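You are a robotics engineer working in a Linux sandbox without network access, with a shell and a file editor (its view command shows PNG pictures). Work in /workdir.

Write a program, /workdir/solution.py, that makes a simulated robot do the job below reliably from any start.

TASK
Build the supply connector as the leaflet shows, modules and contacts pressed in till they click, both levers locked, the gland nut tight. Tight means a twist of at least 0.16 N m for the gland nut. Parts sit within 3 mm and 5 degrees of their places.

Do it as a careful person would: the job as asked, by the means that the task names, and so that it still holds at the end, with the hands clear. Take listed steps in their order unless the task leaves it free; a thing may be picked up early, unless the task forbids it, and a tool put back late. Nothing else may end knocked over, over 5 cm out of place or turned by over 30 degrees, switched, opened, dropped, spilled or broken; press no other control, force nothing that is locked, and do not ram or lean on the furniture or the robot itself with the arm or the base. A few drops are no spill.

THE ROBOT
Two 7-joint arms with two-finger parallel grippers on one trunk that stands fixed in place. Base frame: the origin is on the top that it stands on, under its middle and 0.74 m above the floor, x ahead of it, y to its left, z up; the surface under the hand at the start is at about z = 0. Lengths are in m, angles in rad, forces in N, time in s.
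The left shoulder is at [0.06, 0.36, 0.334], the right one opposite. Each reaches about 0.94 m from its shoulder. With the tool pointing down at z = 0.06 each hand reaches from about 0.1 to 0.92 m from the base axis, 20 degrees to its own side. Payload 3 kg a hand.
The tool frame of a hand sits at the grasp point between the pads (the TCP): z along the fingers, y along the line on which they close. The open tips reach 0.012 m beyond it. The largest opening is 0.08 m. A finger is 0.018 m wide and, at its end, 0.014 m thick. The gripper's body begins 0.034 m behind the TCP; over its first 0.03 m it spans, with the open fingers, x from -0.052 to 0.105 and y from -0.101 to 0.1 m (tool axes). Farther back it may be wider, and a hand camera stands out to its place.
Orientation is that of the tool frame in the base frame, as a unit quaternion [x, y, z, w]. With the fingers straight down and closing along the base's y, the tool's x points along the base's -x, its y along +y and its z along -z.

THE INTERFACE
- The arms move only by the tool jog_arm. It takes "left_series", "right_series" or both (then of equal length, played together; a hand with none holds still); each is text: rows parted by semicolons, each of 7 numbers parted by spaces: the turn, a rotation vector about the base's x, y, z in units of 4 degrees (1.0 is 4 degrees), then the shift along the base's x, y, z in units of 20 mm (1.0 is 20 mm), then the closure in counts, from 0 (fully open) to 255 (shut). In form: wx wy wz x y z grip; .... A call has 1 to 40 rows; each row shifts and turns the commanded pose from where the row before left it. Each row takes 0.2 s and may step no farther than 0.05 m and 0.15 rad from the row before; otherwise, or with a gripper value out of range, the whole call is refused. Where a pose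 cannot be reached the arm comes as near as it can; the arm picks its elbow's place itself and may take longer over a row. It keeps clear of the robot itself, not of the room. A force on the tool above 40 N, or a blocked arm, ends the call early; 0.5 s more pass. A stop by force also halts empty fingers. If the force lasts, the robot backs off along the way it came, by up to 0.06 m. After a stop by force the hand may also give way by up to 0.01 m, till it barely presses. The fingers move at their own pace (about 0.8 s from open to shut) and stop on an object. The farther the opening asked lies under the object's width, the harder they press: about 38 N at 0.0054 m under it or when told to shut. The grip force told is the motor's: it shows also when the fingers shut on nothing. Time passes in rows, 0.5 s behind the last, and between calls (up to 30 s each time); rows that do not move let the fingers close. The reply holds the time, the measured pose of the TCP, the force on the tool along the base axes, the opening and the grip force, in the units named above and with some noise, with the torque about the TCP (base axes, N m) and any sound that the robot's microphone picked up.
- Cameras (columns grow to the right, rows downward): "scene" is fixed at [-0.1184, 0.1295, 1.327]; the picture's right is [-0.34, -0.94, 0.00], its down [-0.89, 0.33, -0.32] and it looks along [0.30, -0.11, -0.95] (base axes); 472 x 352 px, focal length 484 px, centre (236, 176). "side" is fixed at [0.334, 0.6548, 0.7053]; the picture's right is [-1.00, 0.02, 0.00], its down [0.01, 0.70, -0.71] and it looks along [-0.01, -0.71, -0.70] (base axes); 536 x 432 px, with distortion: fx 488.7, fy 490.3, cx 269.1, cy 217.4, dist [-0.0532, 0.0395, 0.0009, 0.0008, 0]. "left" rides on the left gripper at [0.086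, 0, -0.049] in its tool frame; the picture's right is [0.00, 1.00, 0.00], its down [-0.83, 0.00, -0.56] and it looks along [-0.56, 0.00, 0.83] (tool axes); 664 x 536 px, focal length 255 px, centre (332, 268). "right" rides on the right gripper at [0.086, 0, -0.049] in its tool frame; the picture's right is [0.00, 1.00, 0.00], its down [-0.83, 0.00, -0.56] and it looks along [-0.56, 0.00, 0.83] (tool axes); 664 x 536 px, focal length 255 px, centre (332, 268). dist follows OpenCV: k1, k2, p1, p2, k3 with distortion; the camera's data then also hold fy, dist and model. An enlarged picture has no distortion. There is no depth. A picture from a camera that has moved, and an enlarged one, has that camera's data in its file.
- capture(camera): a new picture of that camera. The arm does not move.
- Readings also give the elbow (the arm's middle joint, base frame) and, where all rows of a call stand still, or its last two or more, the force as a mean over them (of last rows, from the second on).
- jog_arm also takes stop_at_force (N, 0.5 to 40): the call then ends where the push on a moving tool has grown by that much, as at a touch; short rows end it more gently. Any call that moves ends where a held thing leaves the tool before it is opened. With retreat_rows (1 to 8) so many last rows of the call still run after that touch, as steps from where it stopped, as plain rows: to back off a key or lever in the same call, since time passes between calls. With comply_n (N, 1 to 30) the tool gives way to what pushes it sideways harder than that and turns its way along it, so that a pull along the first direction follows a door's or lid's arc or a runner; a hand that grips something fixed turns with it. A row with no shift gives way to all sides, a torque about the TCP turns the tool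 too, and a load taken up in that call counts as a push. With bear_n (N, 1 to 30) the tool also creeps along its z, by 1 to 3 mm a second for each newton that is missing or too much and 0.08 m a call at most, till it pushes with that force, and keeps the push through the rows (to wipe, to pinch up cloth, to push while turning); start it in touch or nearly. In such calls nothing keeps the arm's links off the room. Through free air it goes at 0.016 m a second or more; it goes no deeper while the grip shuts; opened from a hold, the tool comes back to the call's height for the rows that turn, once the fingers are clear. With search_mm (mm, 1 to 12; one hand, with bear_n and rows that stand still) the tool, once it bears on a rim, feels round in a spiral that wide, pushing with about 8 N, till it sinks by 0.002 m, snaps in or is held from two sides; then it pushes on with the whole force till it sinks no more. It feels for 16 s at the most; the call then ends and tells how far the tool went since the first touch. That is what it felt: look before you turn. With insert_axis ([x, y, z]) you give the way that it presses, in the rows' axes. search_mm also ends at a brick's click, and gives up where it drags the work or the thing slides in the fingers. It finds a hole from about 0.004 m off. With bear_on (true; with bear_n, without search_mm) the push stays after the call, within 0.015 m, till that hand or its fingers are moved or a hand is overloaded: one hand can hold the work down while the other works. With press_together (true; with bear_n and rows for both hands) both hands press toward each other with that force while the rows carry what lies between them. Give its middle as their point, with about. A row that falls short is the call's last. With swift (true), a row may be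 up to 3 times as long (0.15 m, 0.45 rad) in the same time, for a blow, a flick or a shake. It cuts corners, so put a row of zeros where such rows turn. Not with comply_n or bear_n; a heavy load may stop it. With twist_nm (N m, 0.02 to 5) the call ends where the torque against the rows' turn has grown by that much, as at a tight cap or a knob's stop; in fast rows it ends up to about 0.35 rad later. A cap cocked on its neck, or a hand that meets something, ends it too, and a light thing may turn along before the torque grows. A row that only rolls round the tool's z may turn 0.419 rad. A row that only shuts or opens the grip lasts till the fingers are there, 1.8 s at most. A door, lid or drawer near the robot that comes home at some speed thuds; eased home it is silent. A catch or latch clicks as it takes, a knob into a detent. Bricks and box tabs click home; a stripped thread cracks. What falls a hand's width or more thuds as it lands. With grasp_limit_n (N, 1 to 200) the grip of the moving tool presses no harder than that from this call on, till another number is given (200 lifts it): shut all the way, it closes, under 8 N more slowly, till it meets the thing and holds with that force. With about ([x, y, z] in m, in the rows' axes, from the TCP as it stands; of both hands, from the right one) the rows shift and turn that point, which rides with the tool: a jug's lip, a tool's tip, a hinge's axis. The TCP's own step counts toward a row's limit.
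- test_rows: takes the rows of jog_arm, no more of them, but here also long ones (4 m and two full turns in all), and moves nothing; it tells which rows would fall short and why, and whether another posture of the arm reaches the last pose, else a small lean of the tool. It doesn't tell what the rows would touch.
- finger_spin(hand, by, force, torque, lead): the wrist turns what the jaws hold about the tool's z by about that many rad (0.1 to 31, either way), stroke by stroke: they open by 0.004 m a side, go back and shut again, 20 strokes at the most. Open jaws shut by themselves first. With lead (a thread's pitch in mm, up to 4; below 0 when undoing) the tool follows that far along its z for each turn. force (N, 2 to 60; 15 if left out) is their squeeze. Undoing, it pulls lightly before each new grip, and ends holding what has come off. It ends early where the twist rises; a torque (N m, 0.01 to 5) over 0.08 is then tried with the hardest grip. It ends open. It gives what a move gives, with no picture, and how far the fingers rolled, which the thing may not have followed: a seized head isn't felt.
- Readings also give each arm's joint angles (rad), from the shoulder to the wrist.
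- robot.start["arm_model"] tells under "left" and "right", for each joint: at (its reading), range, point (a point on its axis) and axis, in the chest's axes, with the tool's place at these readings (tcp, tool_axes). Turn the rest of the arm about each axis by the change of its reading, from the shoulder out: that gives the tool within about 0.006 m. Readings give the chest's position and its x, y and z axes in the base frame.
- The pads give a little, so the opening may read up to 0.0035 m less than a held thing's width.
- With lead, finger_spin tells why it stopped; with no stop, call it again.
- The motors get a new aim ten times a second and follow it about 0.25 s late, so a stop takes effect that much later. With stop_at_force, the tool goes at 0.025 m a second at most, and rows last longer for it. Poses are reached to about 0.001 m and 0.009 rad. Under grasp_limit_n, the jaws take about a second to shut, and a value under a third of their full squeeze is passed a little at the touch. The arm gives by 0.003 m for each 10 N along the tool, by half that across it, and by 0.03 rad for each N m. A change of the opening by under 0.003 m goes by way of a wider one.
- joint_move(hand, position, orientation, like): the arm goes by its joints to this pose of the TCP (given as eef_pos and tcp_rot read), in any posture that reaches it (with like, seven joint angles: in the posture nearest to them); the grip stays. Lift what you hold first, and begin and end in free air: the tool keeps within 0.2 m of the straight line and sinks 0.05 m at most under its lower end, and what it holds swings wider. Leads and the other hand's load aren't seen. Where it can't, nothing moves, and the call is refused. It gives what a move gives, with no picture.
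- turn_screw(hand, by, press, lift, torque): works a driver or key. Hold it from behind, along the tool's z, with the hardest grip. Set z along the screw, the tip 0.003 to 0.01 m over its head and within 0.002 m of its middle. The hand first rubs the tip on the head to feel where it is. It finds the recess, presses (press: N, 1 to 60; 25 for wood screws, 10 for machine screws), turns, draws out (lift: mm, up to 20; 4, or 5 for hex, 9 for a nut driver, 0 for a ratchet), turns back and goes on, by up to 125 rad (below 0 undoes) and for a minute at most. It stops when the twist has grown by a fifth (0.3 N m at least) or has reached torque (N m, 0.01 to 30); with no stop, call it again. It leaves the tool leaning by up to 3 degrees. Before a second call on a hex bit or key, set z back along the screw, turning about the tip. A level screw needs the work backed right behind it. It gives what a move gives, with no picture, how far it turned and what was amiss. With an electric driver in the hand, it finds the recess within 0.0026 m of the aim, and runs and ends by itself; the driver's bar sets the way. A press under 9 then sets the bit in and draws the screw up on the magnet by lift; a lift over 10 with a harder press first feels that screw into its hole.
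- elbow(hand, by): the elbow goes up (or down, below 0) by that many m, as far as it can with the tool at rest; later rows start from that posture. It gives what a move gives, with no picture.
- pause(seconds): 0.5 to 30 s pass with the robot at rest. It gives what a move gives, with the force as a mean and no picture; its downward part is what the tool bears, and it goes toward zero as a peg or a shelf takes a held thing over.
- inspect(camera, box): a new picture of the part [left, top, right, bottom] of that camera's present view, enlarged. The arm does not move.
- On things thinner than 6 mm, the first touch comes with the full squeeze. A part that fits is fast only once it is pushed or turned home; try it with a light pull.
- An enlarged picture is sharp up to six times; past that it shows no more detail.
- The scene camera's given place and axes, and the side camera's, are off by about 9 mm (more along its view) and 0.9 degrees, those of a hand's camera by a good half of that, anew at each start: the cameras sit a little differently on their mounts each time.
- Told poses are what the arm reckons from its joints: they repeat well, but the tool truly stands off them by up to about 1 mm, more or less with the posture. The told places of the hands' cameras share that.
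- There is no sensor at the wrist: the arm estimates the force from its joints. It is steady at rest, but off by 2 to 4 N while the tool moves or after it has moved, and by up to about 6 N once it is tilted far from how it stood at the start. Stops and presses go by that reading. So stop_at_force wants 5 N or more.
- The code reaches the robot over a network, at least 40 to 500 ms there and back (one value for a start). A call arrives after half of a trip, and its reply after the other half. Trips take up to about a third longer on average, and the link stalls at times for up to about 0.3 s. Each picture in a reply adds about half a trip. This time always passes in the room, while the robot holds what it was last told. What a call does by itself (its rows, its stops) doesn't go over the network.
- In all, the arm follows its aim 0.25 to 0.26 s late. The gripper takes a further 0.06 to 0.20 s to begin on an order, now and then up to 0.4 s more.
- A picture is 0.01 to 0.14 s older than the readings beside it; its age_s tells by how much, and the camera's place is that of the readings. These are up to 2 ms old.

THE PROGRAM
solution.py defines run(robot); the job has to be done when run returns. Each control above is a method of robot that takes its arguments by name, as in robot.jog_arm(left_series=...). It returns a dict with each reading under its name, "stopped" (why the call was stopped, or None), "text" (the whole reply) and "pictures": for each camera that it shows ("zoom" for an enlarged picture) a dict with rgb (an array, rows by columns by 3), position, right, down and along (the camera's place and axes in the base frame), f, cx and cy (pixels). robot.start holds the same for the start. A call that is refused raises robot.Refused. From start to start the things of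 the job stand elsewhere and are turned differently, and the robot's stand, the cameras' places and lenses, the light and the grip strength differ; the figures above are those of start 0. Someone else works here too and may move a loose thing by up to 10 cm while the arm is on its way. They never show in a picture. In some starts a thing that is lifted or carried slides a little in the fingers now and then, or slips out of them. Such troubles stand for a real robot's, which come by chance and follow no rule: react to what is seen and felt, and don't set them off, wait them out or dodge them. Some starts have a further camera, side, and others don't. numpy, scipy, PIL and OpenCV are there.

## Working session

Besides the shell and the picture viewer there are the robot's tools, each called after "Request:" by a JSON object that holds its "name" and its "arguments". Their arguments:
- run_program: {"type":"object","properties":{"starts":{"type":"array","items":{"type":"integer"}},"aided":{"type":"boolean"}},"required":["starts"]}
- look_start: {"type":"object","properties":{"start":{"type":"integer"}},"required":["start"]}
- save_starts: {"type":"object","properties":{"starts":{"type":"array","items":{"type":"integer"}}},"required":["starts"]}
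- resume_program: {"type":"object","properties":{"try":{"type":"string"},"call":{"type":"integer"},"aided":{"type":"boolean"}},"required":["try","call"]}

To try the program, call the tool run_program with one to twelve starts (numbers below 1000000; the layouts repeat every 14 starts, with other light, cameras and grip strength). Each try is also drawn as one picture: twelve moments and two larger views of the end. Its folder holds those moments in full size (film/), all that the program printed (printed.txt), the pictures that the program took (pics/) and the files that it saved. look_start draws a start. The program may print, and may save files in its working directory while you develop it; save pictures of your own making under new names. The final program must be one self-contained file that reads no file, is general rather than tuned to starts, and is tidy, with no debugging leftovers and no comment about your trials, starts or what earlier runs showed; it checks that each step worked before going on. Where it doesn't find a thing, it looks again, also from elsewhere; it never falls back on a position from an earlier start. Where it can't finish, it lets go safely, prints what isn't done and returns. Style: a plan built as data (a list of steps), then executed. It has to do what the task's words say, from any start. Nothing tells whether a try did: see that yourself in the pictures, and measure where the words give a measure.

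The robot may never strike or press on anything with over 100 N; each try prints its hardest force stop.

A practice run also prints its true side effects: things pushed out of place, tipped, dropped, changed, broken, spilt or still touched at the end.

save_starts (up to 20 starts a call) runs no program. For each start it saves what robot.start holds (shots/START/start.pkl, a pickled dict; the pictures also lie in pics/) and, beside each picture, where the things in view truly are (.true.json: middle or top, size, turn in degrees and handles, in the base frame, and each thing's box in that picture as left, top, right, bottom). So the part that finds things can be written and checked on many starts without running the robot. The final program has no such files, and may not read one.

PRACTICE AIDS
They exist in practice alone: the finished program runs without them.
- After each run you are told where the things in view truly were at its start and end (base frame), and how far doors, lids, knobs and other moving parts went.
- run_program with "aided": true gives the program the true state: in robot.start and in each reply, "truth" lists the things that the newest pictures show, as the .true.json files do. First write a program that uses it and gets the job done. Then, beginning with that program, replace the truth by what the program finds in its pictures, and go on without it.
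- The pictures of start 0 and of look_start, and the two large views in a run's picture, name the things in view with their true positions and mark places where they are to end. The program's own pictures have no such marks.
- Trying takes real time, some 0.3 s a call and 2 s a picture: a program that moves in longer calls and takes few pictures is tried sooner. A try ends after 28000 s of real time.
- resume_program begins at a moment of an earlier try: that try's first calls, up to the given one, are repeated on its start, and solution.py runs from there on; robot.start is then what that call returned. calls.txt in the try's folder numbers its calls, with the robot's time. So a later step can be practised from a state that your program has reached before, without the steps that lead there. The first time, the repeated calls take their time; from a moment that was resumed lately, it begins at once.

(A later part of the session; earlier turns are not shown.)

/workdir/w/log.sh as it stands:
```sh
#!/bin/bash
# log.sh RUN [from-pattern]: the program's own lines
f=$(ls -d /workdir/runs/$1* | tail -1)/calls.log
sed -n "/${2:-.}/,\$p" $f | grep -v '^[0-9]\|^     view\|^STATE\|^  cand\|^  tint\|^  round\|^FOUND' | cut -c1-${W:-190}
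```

View /workdir/runs/039_start54/film.png

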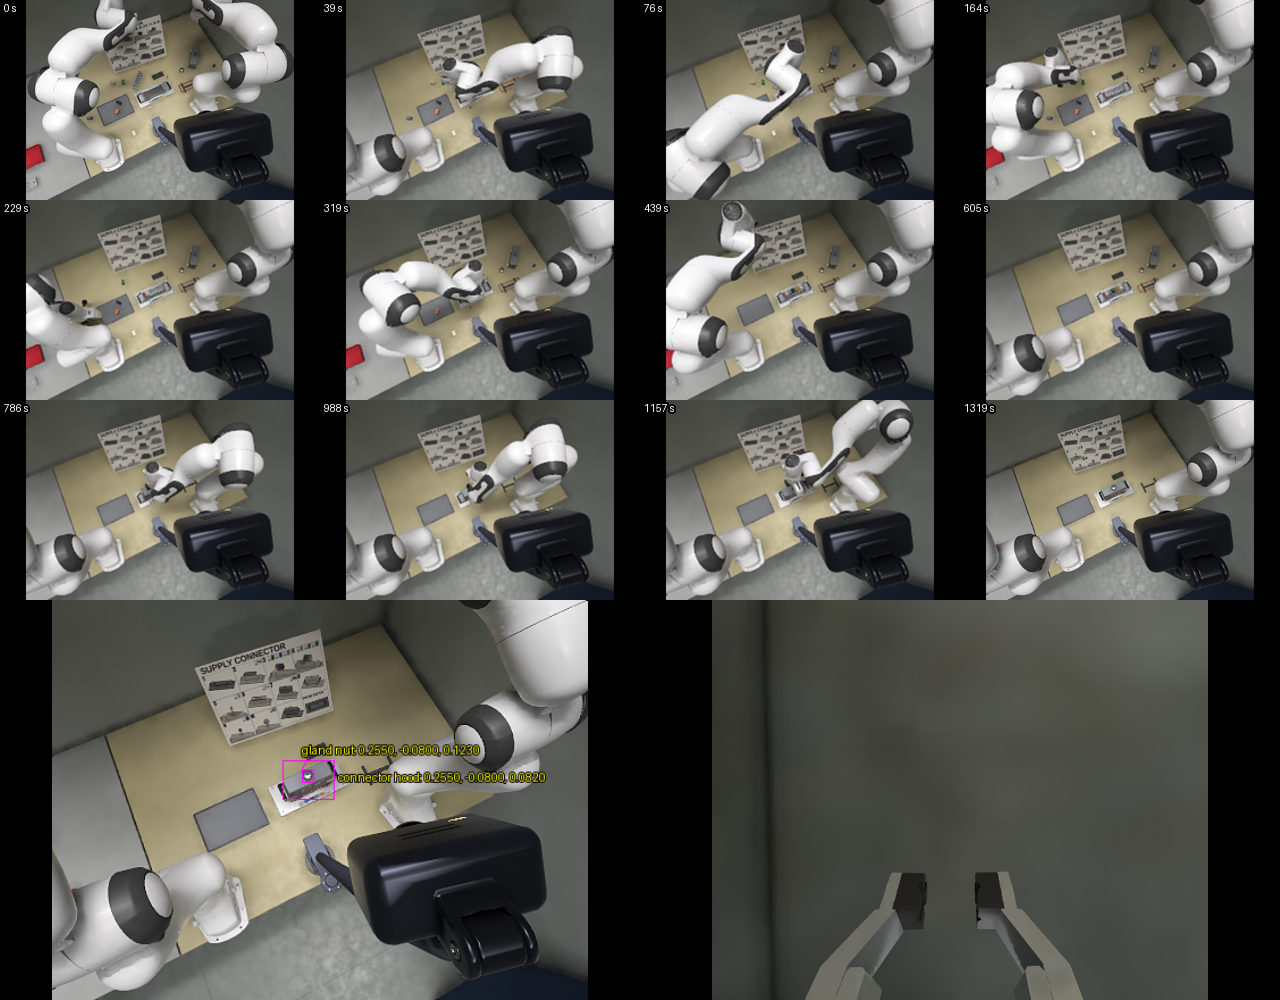

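```bash
cd /workdir && W=220 w/log.sh 039 | head -250
```

```text
===== the gasket on the housing 0 step 14 cpu 0
pick gasket ('left', '[ 0.   62.25 12.18] yaw -90.00 tilt 140.00', 73, np.float64(7.7), Nudge(skew=0.0, offset=0.0, leeway=0.0))
loose gasket [ 196.91 -342.22   11.38] yaw -2.57 tilt 0.00 moved [-0.2  1.6  1.4] 0.71 284
gripped 42.1 [-0.0064  0.3351  0.142 ]
held gasket moved [-12.3   0.5   9.7] [-0.  -9.8  0.2] 0.67 218
Trouble with the gasket on the housing: the gasket slipped out of the fingers
===== the gasket on the housing 1 step 14 cpu 9
pick gasket ('left', '[  0.   -61.75  12.53] yaw 90.00 tilt 150.00', 73, np.float64(6.0), Nudge(skew=0.0, offset=0.0, leeway=0.0))
loose gasket [ 198.12 -331.77   11.5 ] yaw 177.37 tilt 0.00 moved [0.4 1.  1.5] 0.71 292
gripped 39.8 [-0.252   0.1841 -0.0302]
held gasket moved [-3.   0.7  1.1] [0.1 0.2 0.1] 0.64 257
held gasket moved [-1.1  0.   1. ] [ 0.3 -0.8  0.2] 0.64 260
host housing [255.7  -80.93   1.45] yaw -0.09 tilt 0.00 moved [ 0.3 -1.1  1.4] 0.58 342
held gasket moved [ 4.5 -0.  -2.5] [-0.1  2.9 -0.2] 0.63 262
host housing [255.9  -80.29   1.9 ] yaw -0.01 tilt 0.00 moved [ 0.5 -0.4  1.9] 0.59 290
held gasket moved [-0.5  0.1  0. ] [-0.1  0.2 -0.1] 0.64 266
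host housing [255.71 -82.03   1.37] yaw -0.03 tilt 0.00 moved [ 0.3 -2.2  1.4] 0.61 297
held gasket moved [ 0.1 -0.  -0. ] [ 0. -0.  0.] 0.64 268
host housing [255.69 -81.92   1.67] yaw -0.06 tilt 0.00 moved [ 0.2 -2.1  1.7] 0.62 302
held gasket moved [ 0. -0.  0.] [ 0. -0.  0.] 0.62 267
host housing [255.7  -81.91   1.73] yaw -0.08 tilt 0.00 moved [ 0.3 -2.1  1.7] 0.62 302
held gasket moved [-0.5  0.1 -0. ] [-0.2 -0.1 -0.1] 0.62 267
host housing [255.72 -81.08   1.56] yaw -0.00 tilt 0.00 moved [ 0.3 -1.2  1.6] 0.62 342
held gasket moved [-1.3 -0.1 -1.1] [ 0.3 -0.2  0.2] 0.60 270
host housing [255.66 -80.76   1.19] yaw 0.19 tilt 0.00 moved [ 0.2 -0.9  1.2] 0.50 302
held gasket moved [-1.8 -0.  -1.1] [ 0.1 -0.1  0.1] 0.66 269
host housing [255.76 -81.11   2.01] yaw -0.10 tilt 0.00 moved [ 0.3 -1.3  2. ] 0.57 284
in [ 0.1 -0.3  3.3] [-1.5 -2.   4.7] lift 0.0
host housing [255.7  -81.37   1.81] yaw -0.18 tilt 0.00 moved [ 0.3 -1.5  1.8] 0.67 249
seated gasket [255.52 -81.72  39.55] yaw -1.11 tilt 0.00 [-0.2 -0.3  1.7] 0.53 175 clicks 0
===== the hood on the housing 0 step 15 cpu 14
pick hood ('right', '[ 0.   0.  55.5] yaw -90.00 tilt 180.00', 71, np.float64(1.8), Nudge(skew=0.0, offset=0.0, leeway=0.0))
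loose hood [ 374.59 -474.22   -0.12] yaw -130.18 tilt 0.00 moved [ 0.1  0.3 -0.1] 0.68 235
gripped 55.4 [-0.4943  0.0204  0.2218]
held hood moved [ 0.4 -0.1  0.1] [-0.1 -0.1  0. ] 0.77 232
held hood moved [ 0.1 -0.1 -0. ] [ 0.1 -0.   0. ] 0.67 233
host housing [255.64 -79.52  -0.15] yaw -0.02 tilt 0.00 moved [ 0.2  0.3 -0.2] 0.86 57
held hood moved [-0.  0.  0.] [-0. -0.  0.] 0.69 233
host housing [255.84 -79.72  -0.47] yaw 0.00 tilt 0.00 moved [ 0.4  0.1 -0.5] 0.93 45
in [0.3 0.8 9.8] [ 0.3  1.1 -2.8] lift 0.0
search [-2.1  5.3  6.9] [ 0.6 -0.8 -3.3] 1, -0.05]
right_opening: 0.0554
right_grasp_force: 32.6
right_joint angles: [0.599, -0.058, 0.393, 2.892, 0.028, 0.309, -0.6]
right_elbow: [0.0901, -0.301, 0.6539]
chest position: [0.0, -0.0, 0.3338]
chest axes: [[1.0, 0.0, 0.0], [0.0, 1.0, 0.0], [0.0, 0.0, 1.0]]
stops so far: 1, the hardest at 40 N
held hood moved [ 0.8 -0.  -0.2] [0.1 3.8 0.1] 0.62 242
host housing [255.86 -79.77  -0.28] yaw -0.06 tilt 0.00 moved [ 0.4  0.1 -0.3] 0.92 29
held hood moved [-0. -0.  0.] [ 0. -0.  0.] 0.62 241
host housing [256.04 -79.82  -0.3 ] yaw -0.18 tilt 0.00 moved [ 0.6  0.  -0.3] 0.61 49
in [ 0.3  0.1 10.1] [-0.9  0.  -0.3] lift 0.0
search [-2.5  7.2  6.8] [13.8 -1.8  3.7] ow: [0.089, -0.3011, 0.6541]
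right joints allow a turn about the tool's z of: [2.967, -2.793]
the right tool went since the first touch: [-0.0027, 0.0068, -0.0033]
chest position: [0.0, -0.0, 0.3338]
chest axes: [[1.0, 0.0, 0.0], [0.0, 1.0, 0.0], [0.0, 0.0, 1.0]]
stops so far: 1, the hardest at 40 N
Trouble with the hood on the housing: the hood does not go in
held hood moved [ 0.6 -0.1 -0.1] [0.2 4.6 0.1] 0.59 227
===== the hood on the housing 1 step 15 cpu 18
pick hood ('right', '[ 0.   0.  55.5] yaw 90.00 tilt 180.00', 71, np.float64(1.4), Nudge(skew=0.0, offset=0.0, leeway=0.0))
loose hood [ 440.58 -520.44    0.35] yaw 120.02 tilt 0.00 moved [ 0.6 -0.6  0.3] 0.70 229
gripped 55.4 [-0.6832  0.1388 -0.0497]
held hood moved [-0.   0.5  0.5] [-0.   0.1 -0. ] 0.68 252
held hood moved [-0.  0. -0.] [ 0.1 -0.  -0. ] 0.66 252
host housing [255.91 -79.83  -0.04] yaw -0.07 tilt 0.00 moved [ 0.5  0.  -0. ] 0.87 58
held hood moved [ 0. -0. -0.] [-0.  0.  0.] 0.67 252
host housing [255.82 -79.71  -0.41] yaw -0.03 tilt 0.00 moved [ 0.4  0.1 -0.4] 0.94 45
in [0.2 0.4 9.6] [ 0.4  1.3 -2.8] lift 0.0
search [ 0.5 11.3  6.2] [-4.  -3.3  3.2] lbow: [0.0821, -0.29, 0.652]
right joints allow a turn about the tool's z of: [3.491, -2.967]
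the right tool went since the first touch: [-0.0001, 0.0103, -0.0032]
chest position: [0.0, -0.0, 0.3338]
chest axes: [[1.0, 0.0, 0.0], [0.0, 1.0, 0.0], [0.0, 0.0, 1.0]]
stops so far: 1, the hardest at 40 N
held hood moved [ 1.   0.1 -0.1] [-0.1  4.3  0. ] 0.63 239
host housing [255.81 -79.69  -0.4 ] yaw -0.00 tilt 0.00 moved [ 0.4  0.2 -0.4] 0.93 30
held hood moved [-0.  0.  0.] [-0.1 -0.  -0. ] 0.61 239
host housing [256.04 -79.62  -0.4 ] yaw -0.23 tilt 0.00 moved [ 0.6  0.2 -0.4] 0.68 49
in [-0.   0.4  9.8] [ 0.8  1.1 -1.6] lift 0.0
search [-0.7  4.   7. ] [-0.8 -0.1 -4.2]  -0.16]
right_opening: 0.0554
right_grasp_force: 32.6
right_joint angles: [0.18, -0.082, 0.873, 2.916, 0.393, 0.241, -0.901]
right_elbow: [0.0751, -0.2929, 0.6529]
chest position: [0.0, -0.0, 0.3338]
chest axes: [[1.0, 0.0, 0.0], [0.0, 1.0, 0.0], [0.0, 0.0, 1.0]]
stops so far: 1, the hardest at 40 N
Trouble with the hood on the housing: the hood does not go in
held hood moved [ 0.9 -0.1 -0.2] [-0.  4.  0.] 0.60 227
===== the hood on the housing 2 step 15 cpu 20
pick hood ('right', '[ 0.   0.  55.5] yaw -90.00 tilt 180.00', 71, np.float64(1.8), Nudge(skew=0.0, offset=0.0, leeway=0.0))
loose hood [ 440.06 -519.95    0.37] yaw -59.91 tilt 0.00 moved [ 0.1 -0.1  0.4] 0.66 230
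gripped 55.4 [-0.3587  0.6456 -0.0662]
held hood moved [0.1 0.8 0.5] [ 0. -0. -0.] 0.68 256
held hood moved [-0.  0. -0.] [0.1 0.  0. ] 0.67 256
host housing [255.73 -79.88  -0.2 ] yaw -0.04 tilt 0.00 moved [ 0.3 -0.  -0.2] 0.87 57
held hood moved [0. 0. 0.] [-0.  0.  0.] 0.68 256
host housing [255.53 -79.62  -0.19] yaw -0.03 tilt 0.00 moved [ 0.1  0.2 -0.2] 0.94 45
in [0.3 0.  9.8] [ 0.  -0.4 -0.2] lift 0.0
search [1.8 7.3 7. ] [ 0.4  0.2 -4. ] 13, -0.2]
right_opening: 0.0554
right_grasp_force: 32.5
right_joint angles: [0.044, -0.073, 0.974, 2.866, 0.197, 0.347, -0.75]
right_elbow: [0.08, -0.2909, 0.6531]
chest position: [0.0, -0.0, 0.3338]
chest axes: [[1.0, 0.0, 0.0], [0.0, 1.0, 0.0], [0.0, 0.0, 1.0]]
stops so far: 1, the hardest at 40 N
held hood moved [ 0.9  0.1 -0.2] [0. 4. 0.] 0.63 240
host housing [255.57 -77.99  -0.45] yaw 0.04 tilt 0.00 moved [ 0.1  1.9 -0.4] 0.96 12
held hood moved [-0.  0.  0.] [-0.1  0.  -0. ] 0.62 240
host housing [255.32 -79.59  -0.19] yaw 0.07 tilt 0.00 moved [-0.1  0.3 -0.2] 0.85 47
in [ 0.1 -0.2 10.1] [-0.5  0.4 -1.9] lift 0.0
search [-0.4  5.7  6.4] [-3.3 -3.5 10.1] 0782, -0.2922, 0.653]
right joints allow a turn about the tool's z of: [3.491, -2.793]
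the right tool went since the first touch: [-0.0004, 0.0059, -0.0036]
chest position: [0.0, -0.0, 0.3338]
chest axes: [[1.0, 0.0, 0.0001], [0.0, 1.0, 0.0], [-0.0001, 0.0, 1.0]]
stops so far: 1, the hardest at 40 N
Trouble with the hood on the housing: the hood does not go in
held hood moved [ 0.9 -0.1 -0.2] [0.  4.3 0. ] 0.65 227
===== the hood on the housing 3 step 15 cpu 21
pick hood ('right', '[ 0.   0.  55.5] yaw -90.00 tilt 180.00', 71, np.float64(3.1), Nudge(skew=0.0, offset=0.0, leeway=0.0))
loose hood [ 440.16 -520.01    0.23] yaw -59.93 tilt 0.00 moved [ 0.2 -0.2  0.2] 0.69 229
gripped 55.4 [-0.1568  0.0114  0.0699]
held hood moved [-0.1  0.1  0.4] [ 0.  -0.  -0.1] 0.68 254
held hood moved [-0.  -0.  -0.1] [ 0.2 -0.   0.1] 0.66 254
host housing [255.81 -79.79  -0.1 ] yaw -0.03 tilt 0.00 moved [ 0.4  0.1 -0.1] 0.88 55
held hood moved [0. 0. 0.] [-0.1  0.1 -0. ] 0.68 254
host housing [255.87 -79.73  -0.45] yaw -0.06 tilt 0.00 moved [ 0.4  0.1 -0.5] 0.94 45
in [-0.1  0.2  9.8] [ 0.6  0.3 -2.1] lift 0.0
search [-1.9  9.4  6.2] [-1.9 -0.3  6.2] bow: [0.019, -0.2558, 0.641]
right joints allow a turn about the tool's z of: [3.491, -2.967]
the right tool went since the first touch: [-0.0019, 0.0093, -0.0034]
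chest position: [0.0, -0.0, 0.3338]
chest axes: [[1.0, 0.0, 0.0], [0.0, 1.0, 0.0], [0.0, 0.0, 1.0]]
stops so far: 1, the hardest at 40 N
held hood moved [ 1.1  0.  -0.2] [0.2 5.  0.1] 0.66 241
host housing [255.79 -79.97  -0.44] yaw -0.06 tilt 0.00 moved [ 0.3 -0.1 -0.4] 0.80 48
held hood moved [0. 0. 0.] [-0.  0. -0.] 0.59 240
host housing [255.73 -77.92  -0.48] yaw -0.02 tilt 0.00 moved [ 0.3  1.9 -0.5] 0.93 13
held hood moved [ 0.5 -0.1  0.1] [0.1 2.  0. ] 0.64 224
host housing [255.82 -79.89  -0.54] yaw 0.02 tilt 0.00 moved [ 0.4 -0.  -0.5] 0.64 48
held hood moved [ 0.3 -0.  -0. ] [-0.   1.1  0. ] 0.61 225
host housing [255.97 -79.8   -0.41] yaw -0.18 tilt 0.00 moved [ 0.5  0.1 -0.4] 0.68 48
in [-0.1  0.3  9.9] [-0.3 -0.5 -2.8] lift 0.0
search [-0.9  2.9  2.3] [ 1.  -0.6 -2.7] 2, 0.0]
right_opening: 0.0554
right_grasp_force: 33.3
right_joint angles: [-0.126, -0.063, 1.253, 2.908, 0.89, 0.166, -1.318]
right_elbow: [0.0761, -0.283, 0.6511]
chest position: [0.0, -0.0, 0.3338]
chest axes: [[1.0, 0.0, 0.0], [0.0, 1.0, 0.0], [0.0, 0.0, 1.0]]
stops so far: 1, the hardest at 40 N
push 10 [-0.8  2.8  2.6] [-0.1  0.  -3.7] 0
host housing [255.46 -78.11  -0.42] yaw 0.20 tilt 0.00 moved [ 0.   1.7 -0.4] 0.78 35
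seated hood [255.44 -79.12  41.89] yaw 0.29 tilt 0.00 [-0.  -1.   0.3] 0.45 226 clicks 0
===== locking the left lever 0 step 16 cpu 23
host housing [254.94 -81.26  -0.31] yaw -0.03 tilt 0.00 moved [-0.5 -1.4 -0.3] 0.64 112
lever left lever 11.1 [np.float64(0.39), np.float64(0.39), np.float64(0.43), np.float64(0.38), np.float64(0.39), np.float64(0.08), np.float64(0.08)] 55
swung [ 0.1 -0.1  4.9] [2.2 4.1 5.6] 0.0668
host housing [255.09 -77.66   0.03] yaw -0.03 tilt 0.00 moved [-0.4  2.2  0. ] 0.52 145
lever left lever 35.4 [np.float64(0.18), np.float64(0.18), np.float64(0.22), np.float64(0.37), np.float64(0.47), np.float64(0.36), np.float64(0.43)] 59
Trouble with locking the left lever: the left lever is not locked
===== locking the left lever 1 step 16 cpu 23
host housing [255.37 -80.32  -0.26] yaw 0.02 tilt 0.00 moved [-0.1 -0.5 -0.3] 0.89 77
lever left lever -3.3 [np.float64(0.73), np.float64(0.75), np.float64(0.77), np.float64(0.26), np.float64(0.31), np.float64(0.44), np.float64(0.52)] 49
host housing [255.7  -80.5    0.71] yaw 0.09 tilt 0.00 moved [ 0.3 -0.6  0.7] 0.54 61
lever left lever 47.0 [np.float64(0.47), np.float64(0.46), np.float64(0.47), np.float64(0.22), np.float64(0.49), np.float64(0.38), np.float64(0.45)] 65
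===== locking the right lever 0 step 17 cpu 24
host housing [254.38 -80.53  -0.51] yaw 0.00 tilt 0.00 moved [-1.1 -0.7 -0.5] 0.50 140
lever right lever -2.9 [np.float64(0.48), np.float64(0.44), np.float64(0.3), np.float64(0.29), np.float64(0.31), np.float64(0.3), np.float64(0.04)] 53
swung [ 0.5 -0.7 -2.1] [  3.7 -20.9 -18. ] 0.0668
host housing [255.44 -79.94   1.13] yaw -0.05 tilt 0.00 moved [-0.  -0.1  1.1] 0.57 223
lever right lever 34.6 [np.float64(0.27), np.float64(0.29), np.float64(0.38), np.float64(0.33), np.float64(0.52), np.float64(0.65), np.float64(0.41)] 58
Trouble with locking the right lever: the right lever is not locked
===== locking the right lever 1 step 17 cpu 25
host housing [255.7  -81.14   1.06] yaw -0.00 tilt 0.00 moved [ 0.3 -1.3  1.1] 0.58 117
lever right lever 17.1 [np.float64(0.41), np.float64(0.65), np.float64(0.68), np.float64(0.69), np.float64(0.38), np.float64(0.41), np.float64(0.51)] 57
host housing [255.49 -81.     0.92] yaw 0.07 tilt 0.00 moved [ 0.  -1.2  0.9] 0.62 115
lever right lever -2.9 [np.float64(0.69), np.float64(0.7), np.float64(0.71), np.float64(0.43), np.float64(0.29), np.float64(0.38), np.float64(0.48)] 46
Trouble with locking the right lever: the right lever is not locked
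===== locking the right lever 2 step 17 cpu 25
host housing [256.68 -81.45  -1.16] yaw 0.07 tilt 0.00 moved [ 1.2 -1.6 -1.2] 0.53 140
lever right lever 32.6 [np.float64(0.36), np.float64(0.31), np.float64(0.31), np.float64(0.3), np.float64(0.54), np.float64(0.43), np.float64(0.42)] 57
host housing [256.05 -79.28  -0.47] yaw 0.01 tilt 0.00 moved [ 0.6  0.6 -0.5] 0.61 141
lever right lever 44.5 [np.float64(0.2), np.float64(0.25), np.float64(0.29), np.float64(0.28), np.float64(0.32), np.float64(0.47), np.float64(0.46)] 56
===== the plug in the hood 0 step 18 cpu 26
pick plug ('right', '[ 0.   0.  26.5] yaw -90.00 tilt 180.00', 35, np.float64(3.3), Nudge(skew=0.0, offset=0.0, leeway=0.0))
EXC 682 joint_move it found no way there; nothing moved
EXC from [-1.126, 0.379, 1.025, 2.909, -2.204, -0.138, 0.513] to [-1.361, -0.032, 1.197, 2.905, -1.245, 0.206, 0.456]  feet links ['323@0', '339@0', '92@0', '141@0'] hand 84@0 stand links ['309@29', '408@29', '365@29', '
EXC 682 joint_move it found no way there; nothing moved
EXC from [-1.126, 0.379, 1.025, 2.909, -2.204, -0.138, 0.513] to [-1.243, 0.174, 1.111, 2.907, -1.725, 0.034, 0.484]  feet links ['323@0', '339@0', '92@0', '141@0'] hand 84@0 stand links ['351@29', '466@29', '370@29', '3
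EXC 682 joint_move it found no way there; nothing moved
EXC from [-1.126, 0.379, 1.025, 2.909, -2.204, -0.138, 0.513] to [-1.185, 0.276, 1.068, 2.908, -1.964, -0.052, 0.499]  feet links ['323@0', '339@0', '92@0', '141@0'] hand 84@0 stand links ['371@29', '484@29', '372@29', '
EXC 683 joint_move it found no way there; nothing moved
EXC from [-1.15, 0.332, 1.049, 2.897, -2.135, -0.098, 0.562] to [-1.185, 0.276, 1.068, 2.908, -1.964, -0.052, 0.499]  feet links ['326@0', '346@0', '100@23', '151@0'] hand 99@0 stand links ['371@29', '484@29', '372@29', 
Trouble with the plug in the hood: the right arm cannot go there: it found no way there; nothing moved
===== the plug in the hood 1 step 18 cpu 28
pick plug ('right', '[ 0.   0.  26.5] yaw -90.00 tilt 180.00', 35, np.float64(3.3), Nudge(skew=0.0, offset=0.0, leeway=0.0))
EXC 685 joint_move it found no way there; nothing moved
EXC from [-1.773, 0.134, 1.817, 2.831, -2.398, -0.344, 1.031] to [-1.873, -0.026, 1.779, 2.852, -1.483, -0.126, 0.867]  feet links ['336@0', '377@29', '139@29', '184@0'] hand 112@0 stand links ['310@29', '409@29', '377@2
EXC 685 joint_move it found no way there; nothing moved
EXC from [-1.773, 0.134, 1.817, 2.831, -2.398, -0.344, 1.031] to [-1.823, 0.054, 1.798, 2.841, -1.941, -0.235, 0.949]  feet links ['336@0', '380@29', '151@29', '184@0'] hand 112@0 stand links ['322@29', '424@29', '398@29
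EXC 686 joint_move it found no way there; nothing moved
EXC from [-1.719, 0.108, 1.744, 2.819, -2.238, -0.281, 1.065] to [-1.823, 0.054, 1.798, 2.841, -1.941, -0.235, 0.949]  feet links ['336@0', '380@29', '151@29', '194@0'] hand 139@0 stand links ['322@29', '424@29', '398@29
EXC 687 joint_move it found no way there; nothing moved
EXC from [-1.686, 0.089, 1.698, 2.813, -2.149, -0.255, 1.077] to [-1.823, 0.054, 1.798, 2.841, -1.941, -0.235, 0.949]  feet links ['337@0', '380@29', '151@29', '201@0'] hand 145@0 stand links ['322@29', '424@29', '398@29
Trouble with the plug in the hood: the right arm cannot go there: it found no way there; nothing moved
===== the plug in the hood 2 step 18 cpu 29
pick plug ('right', '[ 0.   0.  26.5] yaw -90.00 tilt 180.00', 35, np.float64(3.7), Nudge(skew=0.0, offset=0.0, leeway=0.0))
loose plug [ 253.03 -586.55   -0.98] yaw 150.11 tilt 0.00 moved [-0.5  0.1 -1. ] 0.66 83
gripped 17.2 [ 0.0723  0.2507 -0.5224]
held plug moved [-0.5  0.1 -0.1] [ 0.1  0.3 -0. ] 0.59 73
held plug moved [ 0.1 -0.1  0. ] [-0.1  0.  -0. ] 0.56 76
host hood [255.49 -79.84  41.65] yaw 0.29 tilt 0.00 moved [ 0.   0.  -0.4] 0.67 252
held plug moved [ 0.2  0.  -0.1] [-0.1  0.1 -0. ] 0.54 75
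host hood [255.55 -79.97  42.  ] yaw 0.27 tilt 0.00 moved [ 0.1 -0.1 -0. ] 0.63 232
in [-0.5  0.7  2. ] [ 0.2 -0.1 -0.2] lift 1.7
host hood [255.45 -79.94  41.66] yaw 0.28 tilt 0.00 moved [ 0.  -0.1 -0.3] 0.67 176
seated plug [255.39 -79.79 106.9 ] yaw 0.29 tilt 0.00 [-0.1  0.2 -0.8] 0.56 62 clicks 0
===== the nut on the hood 0 step 19 cpu 32
pick nut ('left', '[ 0.  0. 15.] yaw 90.00 tilt 180.00', 50, np.float64(2.3), Nudge(skew=0.0, offset=0.0, leeway=0.0))
loose nut [ 329.7  -345.97    2.14] yaw 20.63 tilt 0.00 moved [0.3 0.1 2.1] 0.80 120
gripped 33.3 [-0.3009  0.4679  0.3634]
held nut moved [ 0.6  0.3 -0.4] [ 0.3  0.2 -0. ] 0.69 116
held nut moved [-0.1  0.   0. ] [ 0.2 -0.1  0.2] 0.66 119
host hood [255.91 -80.13  44.03] yaw 0.26 tilt 0.00 moved [ 0.5 -0.3  2. ] 0.61 300
held nut moved [ 0.1 -0.  -0. ] [0.  0.2 0.1] 0.67 115
host hood [255.68 -79.78  43.82] yaw 0.29 tilt 0.00 moved [0.2 0.1 1.8] 0.59 240
in [0.1 0.1 0.6] [-1.2  0.5  1.6] lift -0.0
host hood [256.05 -79.85  44.51] yaw -0.14 tilt 0.00 moved [ 0.6 -0.   2.5] 0.56 105
seated nut [256.28 -80.07 116.27] yaw 0.63 tilt 0.00 [ 0.2 -0.2 -0.6] 0.75 121 clicks 0
===== tightening the nut 0 step 20 cpu 36
host hood [256.42 -80.56  43.81] yaw -0.06 tilt 0.00 moved [ 1.  -0.7  1.8] 0.74 170
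nut [ 0.08 -0.06 72.56] yaw 0.76 tilt 0.00 0.75
spun [-2.5  1.6 -4.5] -2.171 .06, 0.01]
right_opening: 0.0231
right_grasp_force: 0.0
right_joint angles: [-0.005, -0.449, 0.002, 1.595, 0.007, 1.007, -0.002]
right_elbow: [-0.0032, -0.3589, 0.6549]
chest position: [0.0, -0.0, 0.3338]
chest axes: [[1.0, 0.0, 0.0], [0.0, 1.0, 0.0], [0.0, 0.0, 1.0]]
stops so far: 1, the hardest at 40 N
fingers rolled: 18.535
strokes: 8
stopped: the twist at the wrist rose to the torque asked for
spun [-3.5  2.3 -5. ] -2.222 .03, -0.03]
```

```bash
cd /workdir && cat src/i_skills.py src/z_plan.py
```

```text
# ---------------------------------------------------------------- handling

@dataclass
class Fitting:
    """How a kind of part goes in. Heights count from its seat, in mm."""
    clear: float        # where it is free of everything
    mouth: float        # where it first meets its guide
    guided: float       # where it may be let go at the latest
    force: float        # how hard it is pressed home, in N
    pads: tuple         # for each press with the fingertips, the places (mm) where they may bear
    clicks: bool = False
    straddle: float = 0.0   # how far the fingers are open for that


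FITTINGS = {
    "frame": Fitting(40, 9, 3, 8, ([(0, 41, 16.4)], [(0, -41, 16.4)])),
    "module": Fitting(52, 15, 7, 22, ([(0, 0, 36), (0, 3, 36), (0, -3, 36)],), True),
    "contact": Fitting(45, 16, 7, 25, ([(0, 0, 34), (3, 0, 34), (-3, 0, 34)],), True),
    "gasket": Fitting(80, 13, 7, 8, tuple([(0, side * y, 6) for y in (45, 35, 25)] for side in (1, -1)), straddle=0.049),
    "hood": Fitting(75, 7, 0, 10, ([(0, 45, 66)], [(0, -45, 66)])),
    "plug": Fitting(40, 14, 5, 8, ([(0, 0, 24)],)),
    "nut": Fitting(45, 8, 2, 4, ([(0, 0, 26)],)),
}
DOWN = [0.0, 0.0, -1.0]
SOFT_GRIP, FULL_GRIP = 2, 200      # N


def box_round(thing, margin, pose=None):
    """Corners of a box that holds a thing with a margin."""
    points = (pose or thing.pose)(thing.shape.skin)
    return (points[:, None] + margin * np.r_[np.eye(3), -np.eye(3)]).reshape(-1, 3)


def convincing(cell, thing, fit):
    """Whether enough of a thing's edges show; a contact mirrors its surroundings and shows fewer."""
    return fit.share > (0.3 if thing.kind == "contact" else 0.4) - 0.03 * min(cell.tries, 4) and fit.amount > 8


def look_in_hand(cell, hand):
    """Measures how the held part sits in the fingers."""
    thing, held = cell.loads[hand]
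    if thing.kind == "gasket" and thing.width > 0.02:
        thing.squash = min((cell.opening(hand) + 1.2 * MM) / thing.width, 1)
    view = cell.look(hand, box_round(thing, 12 * MM, cell.tool(hand) * held))
    tool, others = cell.tool(hand), cell.solids()

    def fitted(shift, angle):
        start = (tool * held).turned(tool.R[:, 1] * angle, tool(Z * PAD_MIDDLE)).shifted(shift)
        slides = freedom(tool.R.T * np.array([[5], [1], [5]]) * MM, [tool.R[:, 1] * 7 * DEG])
        fit = fit_shape([view], thing.shape, start, slides, others, guesses=2)
        return fit_shape([view], thing.shape, fit.pose, any_way(0.7 * MM, 0.7 * DEG), others, guesses=0)

    fit = fitted(0 * Z, 0)
    if fit.share < 0.5:
        slid = max((fitted(-Z * drop * MM, angle * DEG) for drop in (0, 9) for angle in (-26, -13, 0, 13, 26)),
                   key=lambda fit: fit.share)
        fit = slid if slid.share > fit.share + 0.06 else fit
    now = tool.inv() * fit.pose
    DEBUG("held", thing.name, "moved", ((now(thing.shape.middle) - held(thing.shape.middle)) * 1e3).round(1), (turn_of(now.R @ held.R.T) / DEG).round(1), "%.2f %d" % (fit.share, fit.amount))
    if not convincing(cell, thing, fit):
        raise Trouble(f"the {thing.name} does not sit in the fingers as it should")
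    cell.loads[hand] = thing, now


def look_at_host(cell, hand, host):
    """Where a fitted thing stands as a camera sees it from where it is."""
    view = cell.look(hand, box_round(host, 3 * MM))
    return host_in(cell, hand, view, host)


def host_in(cell, hand, view, host):
    others = cell.solids([host])
    if cell.loads[hand]:
        others += cell.loads[hand][0].shape.solids.placed(cell.tool(hand) * cell.loads[hand][1])
    ways = freedom([X * 2.5 * MM, Y * 2.5 * MM, Z * 0.7 * MM], [Z * DEG])
    fit = fit_shape([view], host.shape, host.pose, ways, others, guesses=2)
    DEBUG("host", host.name, show(fit.pose), "moved", ((fit.pose.p - host.pose.p) * 1e3).round(1), "%.2f %d" % (fit.share, fit.amount))
    return fit.pose if fit.share > 0.3 and fit.amount > 8 else host.pose


def rise(cell, hand, height=HOVER):
    """Straight up from where the hand is, as far as the arm reaches."""
    cell.jog(hand, [cell.aims[hand].shifted(Z * height)], 0.07, rest=1)


def let_go(cell, hand):
    thing, held = cell.loads[hand]
    thing.pose, thing.squash, cell.loads[hand] = cell.tool(hand) * held, 1.0, None
    cell.aims[hand] = cell.tool(hand)
    cell.set_fingers(hand, max(cell.opening(hand), thing.width) + LETTING_GO, grasp_limit_n=FULL_GRIP)
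    rise(cell, hand)


def take(cell, thing, pick):
    """Looks at a part from above it, grips it and lifts it."""
    hand, thing.pose, thing.width = pick.hand, pick.pose, pick.grasp.width
    cell.take_turn(hand)
    cell.set_fingers(hand, pick.opening, grasp_limit_n=FULL_GRIP)
    cell.go(hand, pick.postures)
    view = cell.look(hand, box_round(thing, 14 * MM))
    ways = freedom(np.diag([6, 6, 1.5]) * MM, [Z * min(10 * DEG, 6 * MM / thing.shape.radius)])
    fit = fit_shape([view], thing.shape, thing.pose, ways, cell.solids([thing]), guesses=3)
    DEBUG("loose", thing.name, show(fit.pose), "moved", ((fit.pose.p - thing.pose.p) * 1e3).round(1), "%.2f %d" % (fit.share, fit.amount))
    if not convincing(cell, thing, fit):
        cell.lose(thing, "is not where it was")
    thing.pose = fit.pose if thing.shape.symmetry or fit.pose.R[2, 2] < 0.99 else Pose(fit.pose.p, thing.pose.R)
    if np.linalg.norm(thing.middle - pick.pose(thing.shape.middle)) > 5 * MM:
        raise Trouble(f"the {thing.name} has shifted")
    grip = pick.nudge.tool(thing.pose * pick.grasp.tool)
    cell.settle(hand, backed(grip, 0.7 * HOVER), within=0.6 * MM)
    if cell.jog(hand, [grip], 0.025, rest=2, stop_at_force=8) and cell.tool(hand).gap(grip)[0] > 2.5 * MM:
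        rise(cell, hand)
        cell.lose(thing, "was in the way of the fingers")
    width = cell.set_fingers(hand, 0, grasp_limit_n=SOFT_GRIP if thing.kind == "gasket" else FULL_GRIP)
    DEBUG("gripped", round(width * 1e3, 1), (cell.tool(hand).p - grip.p) * 1e3)
    if not (0.3 * thing.width if thing.kind == "gasket" else thing.width - 4.5 * MM) < width < thing.width + 2.5 * MM:
        cell.set_fingers(hand, pick.opening, grasp_limit_n=FULL_GRIP)
        rise(cell, hand)
        cell.lose(thing, "was not between the fingers")
    cell.loads[hand] = thing, cell.tool(hand).inv() * grip * pick.grasp.tool.inv()
    rise(cell, hand)
    look_in_hand(cell, hand)


def deliver(cell, hand, goals):
    """Brings the held part above the handiest of some goals; tells which."""
    number, q = plan_delivery(cell, hand, goals)
    if number is None:
        raise Trouble(f"the {cell.loads[hand][0].name} cannot be brought there as it is held")
    cell.go(hand, q)
    return number


def put_down(cell, hand):
    """Sets the held part down on open bench."""
    thing = cell.loads[hand][0]
    goals = free_spots(cell, thing)
    goal = goals.poses[deliver(cell, hand, goals)]
    try:
        look_in_hand(cell, hand)
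    except Lost:
        raise
    except Trouble:
        print(f"Putting the {thing.name} down by feel.")
    home = goal * cell.loads[hand][1].inv()
    cell.jog(hand, [home.shifted(Z * 0.02)], 0.06)
    cell.jog(hand, [home.shifted(-Z * MM)], 0.012, stop_at_force=6)
    let_go(cell, hand)
    thing.pose = goal.shifted(-Z * thing.shape.solids.placed(goal).lowest())


def regrip(cell, thing):
    """Moves a part that cannot go straight to its seat onto open bench, turning it upright as far as may be."""
    goals = free_spots(cell, thing)
    for nudge in NUDGES:
        pick = plan_pick(cell, thing, goals, nudge)
        if pick:
            take(cell, thing, pick)
            return put_down(cell, pick.hand)
    cell.lose(thing, "cannot be gripped where it seems to lie")


# ----------------------------------------------------------------- fitting

def seat_goals(thing, seat):
    fitting = FITTINGS[thing.kind]
    lifts = np.unique(np.linspace(0, fitting.guided, 4)) * MM
    poses = [twin.shifted(Z * lift) for twin in twins(thing, seat) for lift in lifts]
    return Goals(poses, np.resize(lifts, len(poses)) / (4 * MM), fitting.clear * MM)


def line_up(cell, hand, host, seat, height):
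    """Brings the held part to a height above its seat, by sight; returns the tool's pose for the seat itself."""
    for round_ in range(4):
        look_in_hand(cell, hand)
        home = look_at_host(cell, hand, host) * seat * cell.loads[hand][1].inv()
        miss = np.linalg.norm((home.p - cell.tool(hand).p)[:2])
        cell.settle(hand, home.shifted(Z * (height + 8 * MM * (round_ == 0))), 0.06)
        if round_ and miss < 1.5 * MM:
            break
    return home


def insert(cell, hand, host, seat, lift):
    """Lowers the held part into its guide, down to a lift above its seat, and presses it home if that is none."""
    thing = cell.loads[hand][0]
    fitting = FITTINGS[thing.kind]
    for _ in range(2):
        if thing.kind == "gasket":
            line_up(cell, hand, host, seat, 0.045)
        home = line_up(cell, hand, host, seat, (fitting.mouth + 4) * MM)

        def height():
            return cell.tool(hand).p[2] - home.p[2]

        depth = lift + 1.5 * MM if thing.kind == "gasket" else lift or -2 * MM
        cell.jog(hand, [home.shifted(Z * depth)], 0.01, rest=2, stop_at_force=10 if fitting.force > 5 else 6)
        DEBUG("in", ((cell.tool(hand).p - home.p) * 1e3).round(1), cell.force(hand), "lift", lift * 1e3)
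        inside = max(lift + 2.5 * MM, 0.5 * fitting.mouth * MM)
        if height() > inside:
            cell.jog(hand, [], rest=4, bear_n=min(fitting.force, 12), search_mm=4, insert_axis=DOWN)
            DEBUG("search", ((cell.tool(hand).p - home.p) * 1e3).round(1), cell.force(hand), cell.now["text"][-300:])
        if height() < inside:
            break
        rise(cell, hand, (fitting.mouth + 14) * MM - height())
    else:
        raise Trouble(f"the {thing.name} does not go in")
    if not lift and thing.kind not in ("gasket", "nut"):
        push_home(cell, hand, home, fitting)


def push_home(cell, hand, home, fitting):
    """Pushes straight down with the force for a fitting, and once more harder if that has to click and doesn't."""
    for force in (fitting.force, fitting.force + 7):
        cell.jog(hand, [cell.aims[hand].shifted(Z * (home.p[2] - cell.aims[hand].p[2] - force * 0.5 * MM))], 0.009,
                 rest=2, stop_at_force=force)
        DEBUG("push", force, ((cell.tool(hand).p - home.p) * 1e3).round(1), cell.force(hand), cell.clicks)
        if cell.clicks or not fitting.clicks:
            return


def excess_height(cell, hand, thing, host, seat):
    """Looks by how much a part stands above its seat."""
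    view = cell.look(hand, box_round(thing, 16 * MM))
    thing.pose = host_in(cell, hand, view, host) * seat
    others, fits = cell.solids([thing]), []
    for height in np.arange(0, FITTINGS[thing.kind].mouth + 1, 5) * MM:
        ways = freedom([X * 0.8 * MM, Y * 0.8 * MM, Z * 4 * MM], [Z * DEG])
        fits.append(fit_shape([view], thing.shape, thing.pose.shifted(Z * height), ways, others))
    fit = max(fits, key=lambda fit: fit.share - 8 * abs(fit.pose.p[2] - thing.pose.p[2]))
    DEBUG("seated", thing.name, show(fit.pose), ((fit.pose.p - thing.pose.p) * 1e3).round(1), "%.2f %d" % (fit.share, fit.amount), "clicks", cell.clicks)
    if fit.share < 0.25:
        cell.lose(thing, "is not in its seat")
    return fit.pose.p[2] - thing.pose.p[2]


def reach(cell, tools, costs, opening, without, approach=HOVER):
    """Brings the handier hand above the best of some tool poses; returns the hand and the pose's number."""
    options = []
    for hand in HANDS:
        space = cell.space(hand, without, other_at_rest=True)
        slack = space.tool_slack(np.array([tool.p for tool in tools]), np.array([tool.R for tool in tools]), opening)
        costs_here = np.where(slack > 0, costs + MM / (np.abs(slack) + MM), np.inf)
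        options.append((*handiest(cell, space, tools, costs_here, approach), hand))
    _, number, q, hand = min(options, key=lambda option: option[0])
    if number is None:
        raise Trouble("no hand can get there")
    cell.take_turn(hand)
    cell.set_fingers(hand, opening, grasp_limit_n=FULL_GRIP)
    cell.go(hand, q)
    return hand, number


def press(cell, thing, host, seat):
    """Presses a part home with the fingertips; returns the hand and by how much they found it too high."""
    fitting, heights = FITTINGS[thing.kind], []
    for spots in fitting.pads:
        yaws = np.array([90, 270] if fitting.straddle else [90, 270, 0, 180]) * DEG
        tips = [seat * Pose(np.array(spot) * MM + Z * FINGER_TIP, pointing_down(yaw)) for spot in spots for yaw in yaws]
        costs = np.repeat(np.arange(len(spots)), len(yaws))
        hand, number = reach(cell, [host.pose * tip.shifted(Z * MM) for tip in tips], costs, fitting.straddle, [thing])
        home = look_at_host(cell, hand, host) * tips[number]
        cell.settle(hand, home.shifted(Z * (fitting.mouth + 5) * MM))
        push_home(cell, hand, home, fitting)
        heights.append(cell.tool(hand).p[2] - home.p[2])
        DEBUG("pressed", np.round(heights[-1] * 1e3, 1), cell.force(hand), cell.clicks)
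        rise(cell, hand)
    return hand, max(heights)


def in_guide(thing, seat):
    """Whether a part stands in the mouth of its seat."""
    for twin in twins(thing, thing.pose):
        offset = seat.inv() * twin
        if (np.hypot(*offset.p[:2]) < 3 * MM and offset.p[2] < (FITTINGS[thing.kind].mouth - 2) * MM
                and seat.gap(twin)[1] < 12 * DEG):
            return True
    return False


def put_in(cell, thing, host, seat):
    """Takes a loose part to its seat and lets it go there; returns the hand."""
    for _ in range(3):
        goals = seat_goals(thing, host.pose * seat)
        pick = plan_pick(cell, thing, goals)
        if pick:
            break
        regrip(cell, thing)
    else:
        raise Trouble(f"no grip takes the {thing.name} to its seat")
    take(cell, thing, pick)
    goal = host.pose.inv() * goals.poses[deliver(cell, pick.hand, goals)]
    cell.clicks, lift = 0, round(goal.p[2] - seat.p[2], 4)
    insert(cell, pick.hand, host, goal.shifted(-Z * lift), lift)
    let_go(cell, pick.hand)
    return pick.hand


def fit_part(cell, name, host_name, seat):
    """Puts a part into its seat on a host, presses it home and checks that it is."""
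    if name not in cell.things:
        search(cell, cell.last_seen)
    if name not in cell.things:
        raise Trouble(f"the {name} is nowhere to be seen")
    thing, host = cell.things[name], cell.things[host_name]
    clicks = FITTINGS[thing.kind].clicks
    if not in_guide(thing, host.pose * seat):
        hand = put_in(cell, thing, host, seat)
        excess = excess_height(cell, hand, thing, host, seat)
        thing.fitted = bool(cell.clicks) and excess < 6 * MM if clicks else excess < 2 * MM
    if not thing.fitted:
        thing.pose = host.pose * seat
        hand, felt = press(cell, thing, host, seat)
        seen = excess_height(cell, hand, thing, host, seat)
        thing.fitted = (clicks and cell.clicks and seen < 6 * MM) or (felt + seen) / 2 < (1.2 if clicks else 2.2) * MM
    if not thing.fitted:
        cell.lose(thing, "does not go home")
    thing.pose = host.pose * seat


# ------------------------------------------------------- levers and the nut

def lever_angle(cell, hand, lever):
    """Looks how far a lever is raised."""
    housing = cell.things["housing"]
    poses = [lever_pose(lever.name, angle) for angle in np.linspace(0, LEVER_TRAVEL, 7)]
    view = cell.look(hand, np.concatenate([box_round(lever, 0.025, housing.pose * pose) for pose in poses]))
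    base, others = host_in(cell, hand, view, housing), cell.solids([lever])
    fits = [fit_shape([view], lever.shape, base * pose, freedom([(base * pose).R[:, 0] * 5 * MM, (base * pose).R[:, 1] * MM]), others)
            for pose in poses]
    fit = max(fits, key=Fit.evidence)
    pivot = base * lever_pose(lever.name, 0) * ROLLER.inv()
    _, y, z = pivot.inv()(fit.pose.p) - [0, 0, 0]
    angle = np.arctan2(z, y) - np.arctan2(ROLLER.p[2], ROLLER.p[1])
    DEBUG("lever", lever.name, round(angle / DEG, 1), [round(f.share, 2) for f in fits], int(fit.amount))
    lever.pose = housing.pose * lever_pose(lever.name, np.clip(angle, 0, LEVER_TRAVEL))
    return angle, base


def lever_path(base, name, start, R):
    """Tool poses that keep the pads on a lever's roller from an angle to just past its stop."""
    return [Pose((base * lever_pose(name, angle)).p - R[:, 2] * PAD_MIDDLE, R)
            for angle in np.linspace(start, LEVER_TRAVEL + 4 * DEG, 14)]


def lock_lever(cell, name):
    """Takes a lever by the ends of its roller and swings it up against the hood."""
    lever, outward = cell.things[name], cell.housing.R @ rot(Z, LEVERS[name]) @ Y
    _, y, z = (cell.housing * lever_pose(name, 0) * ROLLER.inv()).inv()(lever.pose.p)
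    start, options = np.arctan2(z, y) - np.arctan2(ROLLER.p[2], ROLLER.p[1]), []
    for hand, lean, side in product(HANDS, np.radians([25, 15, 35, 45, 55]), (1, -1)):
        along, closing = -Z * np.cos(lean) - outward * np.sin(lean), side * np.cross(outward, Z)
        R = np.c_[np.cross(closing, along), closing, along]
        path = lever_path(cell.housing, name, start, R)[:-1]
        path = [path[-1].shifted(-along * 0.04), *path[::-3], path[0].shifted(-along * HOVER)]
        space = cell.space(hand, [lever], other_at_rest=True)
        slack = space.tool_slack(np.array([tool.p for tool in path]), R, WIDEST).min()
        q, cost = cell.ranked(hand, *space.postures_along(path), REST_POSTURE) if slack > 0 else ((), ())
        if len(q):
            options.append((0.5 * cost[0] + 3 * abs(lean - 25 * DEG) + 3 * MM / (slack + MM), len(options), hand, R, q))
    if not options:
        raise Trouble(f"no hand can get at the {name}")
    _, _, hand, R, q = sorted(options)[max(cell.tries - 1, 0) % len(options)]
    cell.take_turn(hand)
    cell.set_fingers(hand, WIDEST, grasp_limit_n=FULL_GRIP)
    cell.go(hand, q)
    start, base = lever_angle(cell, hand, lever)
    path = lever_path(base, name, np.clip(start, 0, LEVER_TRAVEL) if start > 6 * DEG else 0, R)
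    cell.settle(hand, path[0].shifted(-R[:, 2] * 0.035))
    blocked = cell.jog(hand, [path[0]], 0.025, rest=2, stop_at_force=8) and cell.tool(hand).gap(path[0])[0] > 4 * MM
    if not blocked and cell.set_fingers(hand, 0) > 0.055:
        cell.jog(hand, path[1:], 0.025, rest=3, stop_at_force=30)
        DEBUG("swung", ((cell.tool(hand).p - path[-2].p) * 1e3).round(1), cell.force(hand), cell.opening(hand))
    cell.aims[hand] = cell.tool(hand)
    cell.set_fingers(hand, WIDEST)
    cell.jog(hand, [cell.tool(hand).shifted(-R[:, 2] * 0.04)], 0.06, rest=2)
    if lever_angle(cell, hand, lever)[0] < LEVER_TRAVEL - 4 * DEG:
        raise Trouble(f"the {name} is not locked")
    lever.pose = cell.housing * lever_pose(name, LEVER_TRAVEL)


def nut_in(cell, hand, nut, hood):
    """Looks how the nut sits on the hood's thread."""
    view = cell.look(hand, box_round(nut, 0.03))
    base = host_in(cell, hand, view, hood)
    start = base * hood.pose.inv() * nut.pose
    ways = freedom([X * MM, Y * MM, Z * 5 * MM], [Z * 12 * DEG])
    fit = max((fit_shape([view], nut.shape, start * Pose(R=rot(Z, yaw * DEG)), ways, cell.solids([nut]), guesses=2)
               for yaw in (0, 20, -20)), key=lambda fit: fit.share)
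    DEBUG("nut", show(base.inv() * fit.pose), "%.2f" % fit.share)
    if fit.share < 0.3:
        cell.lose(nut, "is not on the thread")
    return fit.pose, (base.inv() * fit.pose).p[2]


def tighten_nut(cell, seat, home, twist):
    """Screws the nut down from its seat on the thread to its home height, until it takes a twist."""
    if "nut" not in cell.things or not cell.things["nut"].fitted:
        fit_part(cell, "nut", "hood", seat)
    nut, hood = cell.things["nut"], cell.things["hood"]
    grip = Pose(Z * (11.5 * MM + PAD_MIDDLE), pointing_down(90 * DEG))
    tools = [twin * grip for twin in twins(nut, nut.pose)]
    hand, number = reach(cell, tools, np.zeros(len(tools)), 0.052, [nut])
    pose, _ = nut_in(cell, hand, nut, hood)
    tool = min((twin * grip for twin in twins(nut, pose)), key=lambda tool: tool.gap(tools[number])[1])
    cell.settle(hand, tool.shifted(Z * 0.03))
    if cell.jog(hand, [tool], 0.025, rest=2, stop_at_force=8) and cell.tool(hand).gap(tool)[0] > 3 * MM:
        raise Trouble("the fingers do not get round the nut")
    tight = 0
    for _ in range(5):
        reply = cell.ask("finger_spin", hand=hand, by=3.0 if tight else 20.0, force=15, torque=twist, lead=1.5)
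        DEBUG("spun", ((cell.tool(hand).p - tool.p) * 1e3).round(1), cell.joints(hand)[6], reply["text"][-400:])
        tight = tight + 1 if "rose to the torque" in reply["text"] else 0
        if tight == 2:
            break
    cell.aims[hand], cell.openings[hand] = cell.tool(hand), max(cell.opening(hand), 0.05)
    rise(cell, hand)
    _, height = nut_in(cell, hand, nut, hood)
    nut.pose = hood.pose * Pose(Z * np.clip(height, home, seat.p[2]))
    if tight < 2 or height > home + 2.2 * MM:
        raise Trouble("the nut is not tight")


# ---------------------------------------------------------------- the plan

@dataclass
class Step:
    title: str
    action: object
    arguments: tuple = ()
    tries: int = 7


def raise_hands(cell):
    for hand in HANDS:
        rise(cell, hand, max(0.36 - cell.tool(hand).p[2], 0))


def survey(cell):
    search(cell)
    if missing(cell):
        print("Not seen so far:", ", ".join(missing(cell)))


NUT_SEAT = Pose(Z * 72.4 * MM)
PLAN = [
    Step("raising the hands", raise_hands),
    Step("finding the housing", find_housing, tries=2),
    *[Step(f"calibrating the {hand} camera", calibrate, (hand,), 4) for hand in HANDS],
    Step("finding the parts", survey, tries=2),
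    Step("the frame in the housing", fit_part, ("frame", "housing", Pose(Z * 40 * MM))),
    *[Step(f"the {name} in the frame", fit_part, (name, "frame", Pose([0, (2.5 - k) * POCKET_PITCH, 3 * MM])))
      for k, name in enumerate(MODULES)],
    *[Step(f"the {name} in the black module", fit_part, (name, "black module", Pose([side * HOLE_OFFSET, 0, 20 * MM])))
      for name, side in zip(SORTS["contact"].names, (1, -1))],
    Step("the gasket on the housing", fit_part, ("gasket", "housing", Pose(Z * 36 * MM))),
    Step("the hood on the housing", fit_part, ("hood", "housing", Pose(Z * 42 * MM))),
    *[Step(f"locking the {name}", lock_lever, (name,), 5) for name in LEVERS],
    Step("the plug in the hood", fit_part, ("plug", "hood", Pose(Z * 66 * MM))),
    Step("the nut on the hood", fit_part, ("nut", "hood", NUT_SEAT)),
    Step("tightening the nut", tighten_nut, (NUT_SEAT, 68 * MM, 0.3), 4),
]


def recover(cell):
    """After a failed try: lifts the hands clear and puts down what they hold."""
    for hand in HANDS:
        for _ in range(3):
            try:
                if cell.tool(hand).p[2] < 0.19:
                    rise(cell, hand, min(0.19 - cell.tool(hand).p[2], 0.05))
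                if cell.loads[hand]:
                    put_down(cell, hand)
                break
            except (Trouble, cell.robot.Refused) as trouble:
                print(f"While clearing the {hand} hand: {trouble}")
        if cell.loads[hand]:
            set_down_blindly(cell, hand)


def set_down_blindly(cell, hand):
    """Lowers the held part until it touches whatever is under it, and lets it go."""
    thing = cell.loads[hand][0]
    try:
        cell.jog(hand, [cell.tool(hand).shifted(-Z * cell.tool(hand).p[2])], 0.025, stop_at_force=6)
        let_go(cell, hand)
        cell.lose(thing, "was set down out of place")
    except Lost as lost:
        print(lost)


def carry_out(cell, step):
    for cell.tries in range(step.tries):
        DEBUG("=====", step.title, cell.tries, checkpoint(cell, step))
        try:
            step.action(cell, *step.arguments)
            return True
        except (Trouble, cell.robot.Refused) as trouble:
            print(f"Trouble with {step.title}: {trouble}")
            recover(cell)
    return False


def withdraw(cell):
    for hand in HANDS:
        try:
            cell.rest(hand)
        except Trouble as trouble:
            print(f"The {hand} arm stays where it is: {trouble}")


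def execute(cell, plan):
    for number, step in enumerate(plan):
        if not carry_out(cell, step):
            print("Not done:", "; ".join(left.title for left in plan[number:]))
            break
    else:
        print("The connector is built.")
    withdraw(cell)


def run(robot):
    execute(Cell(robot), PLAN)
```

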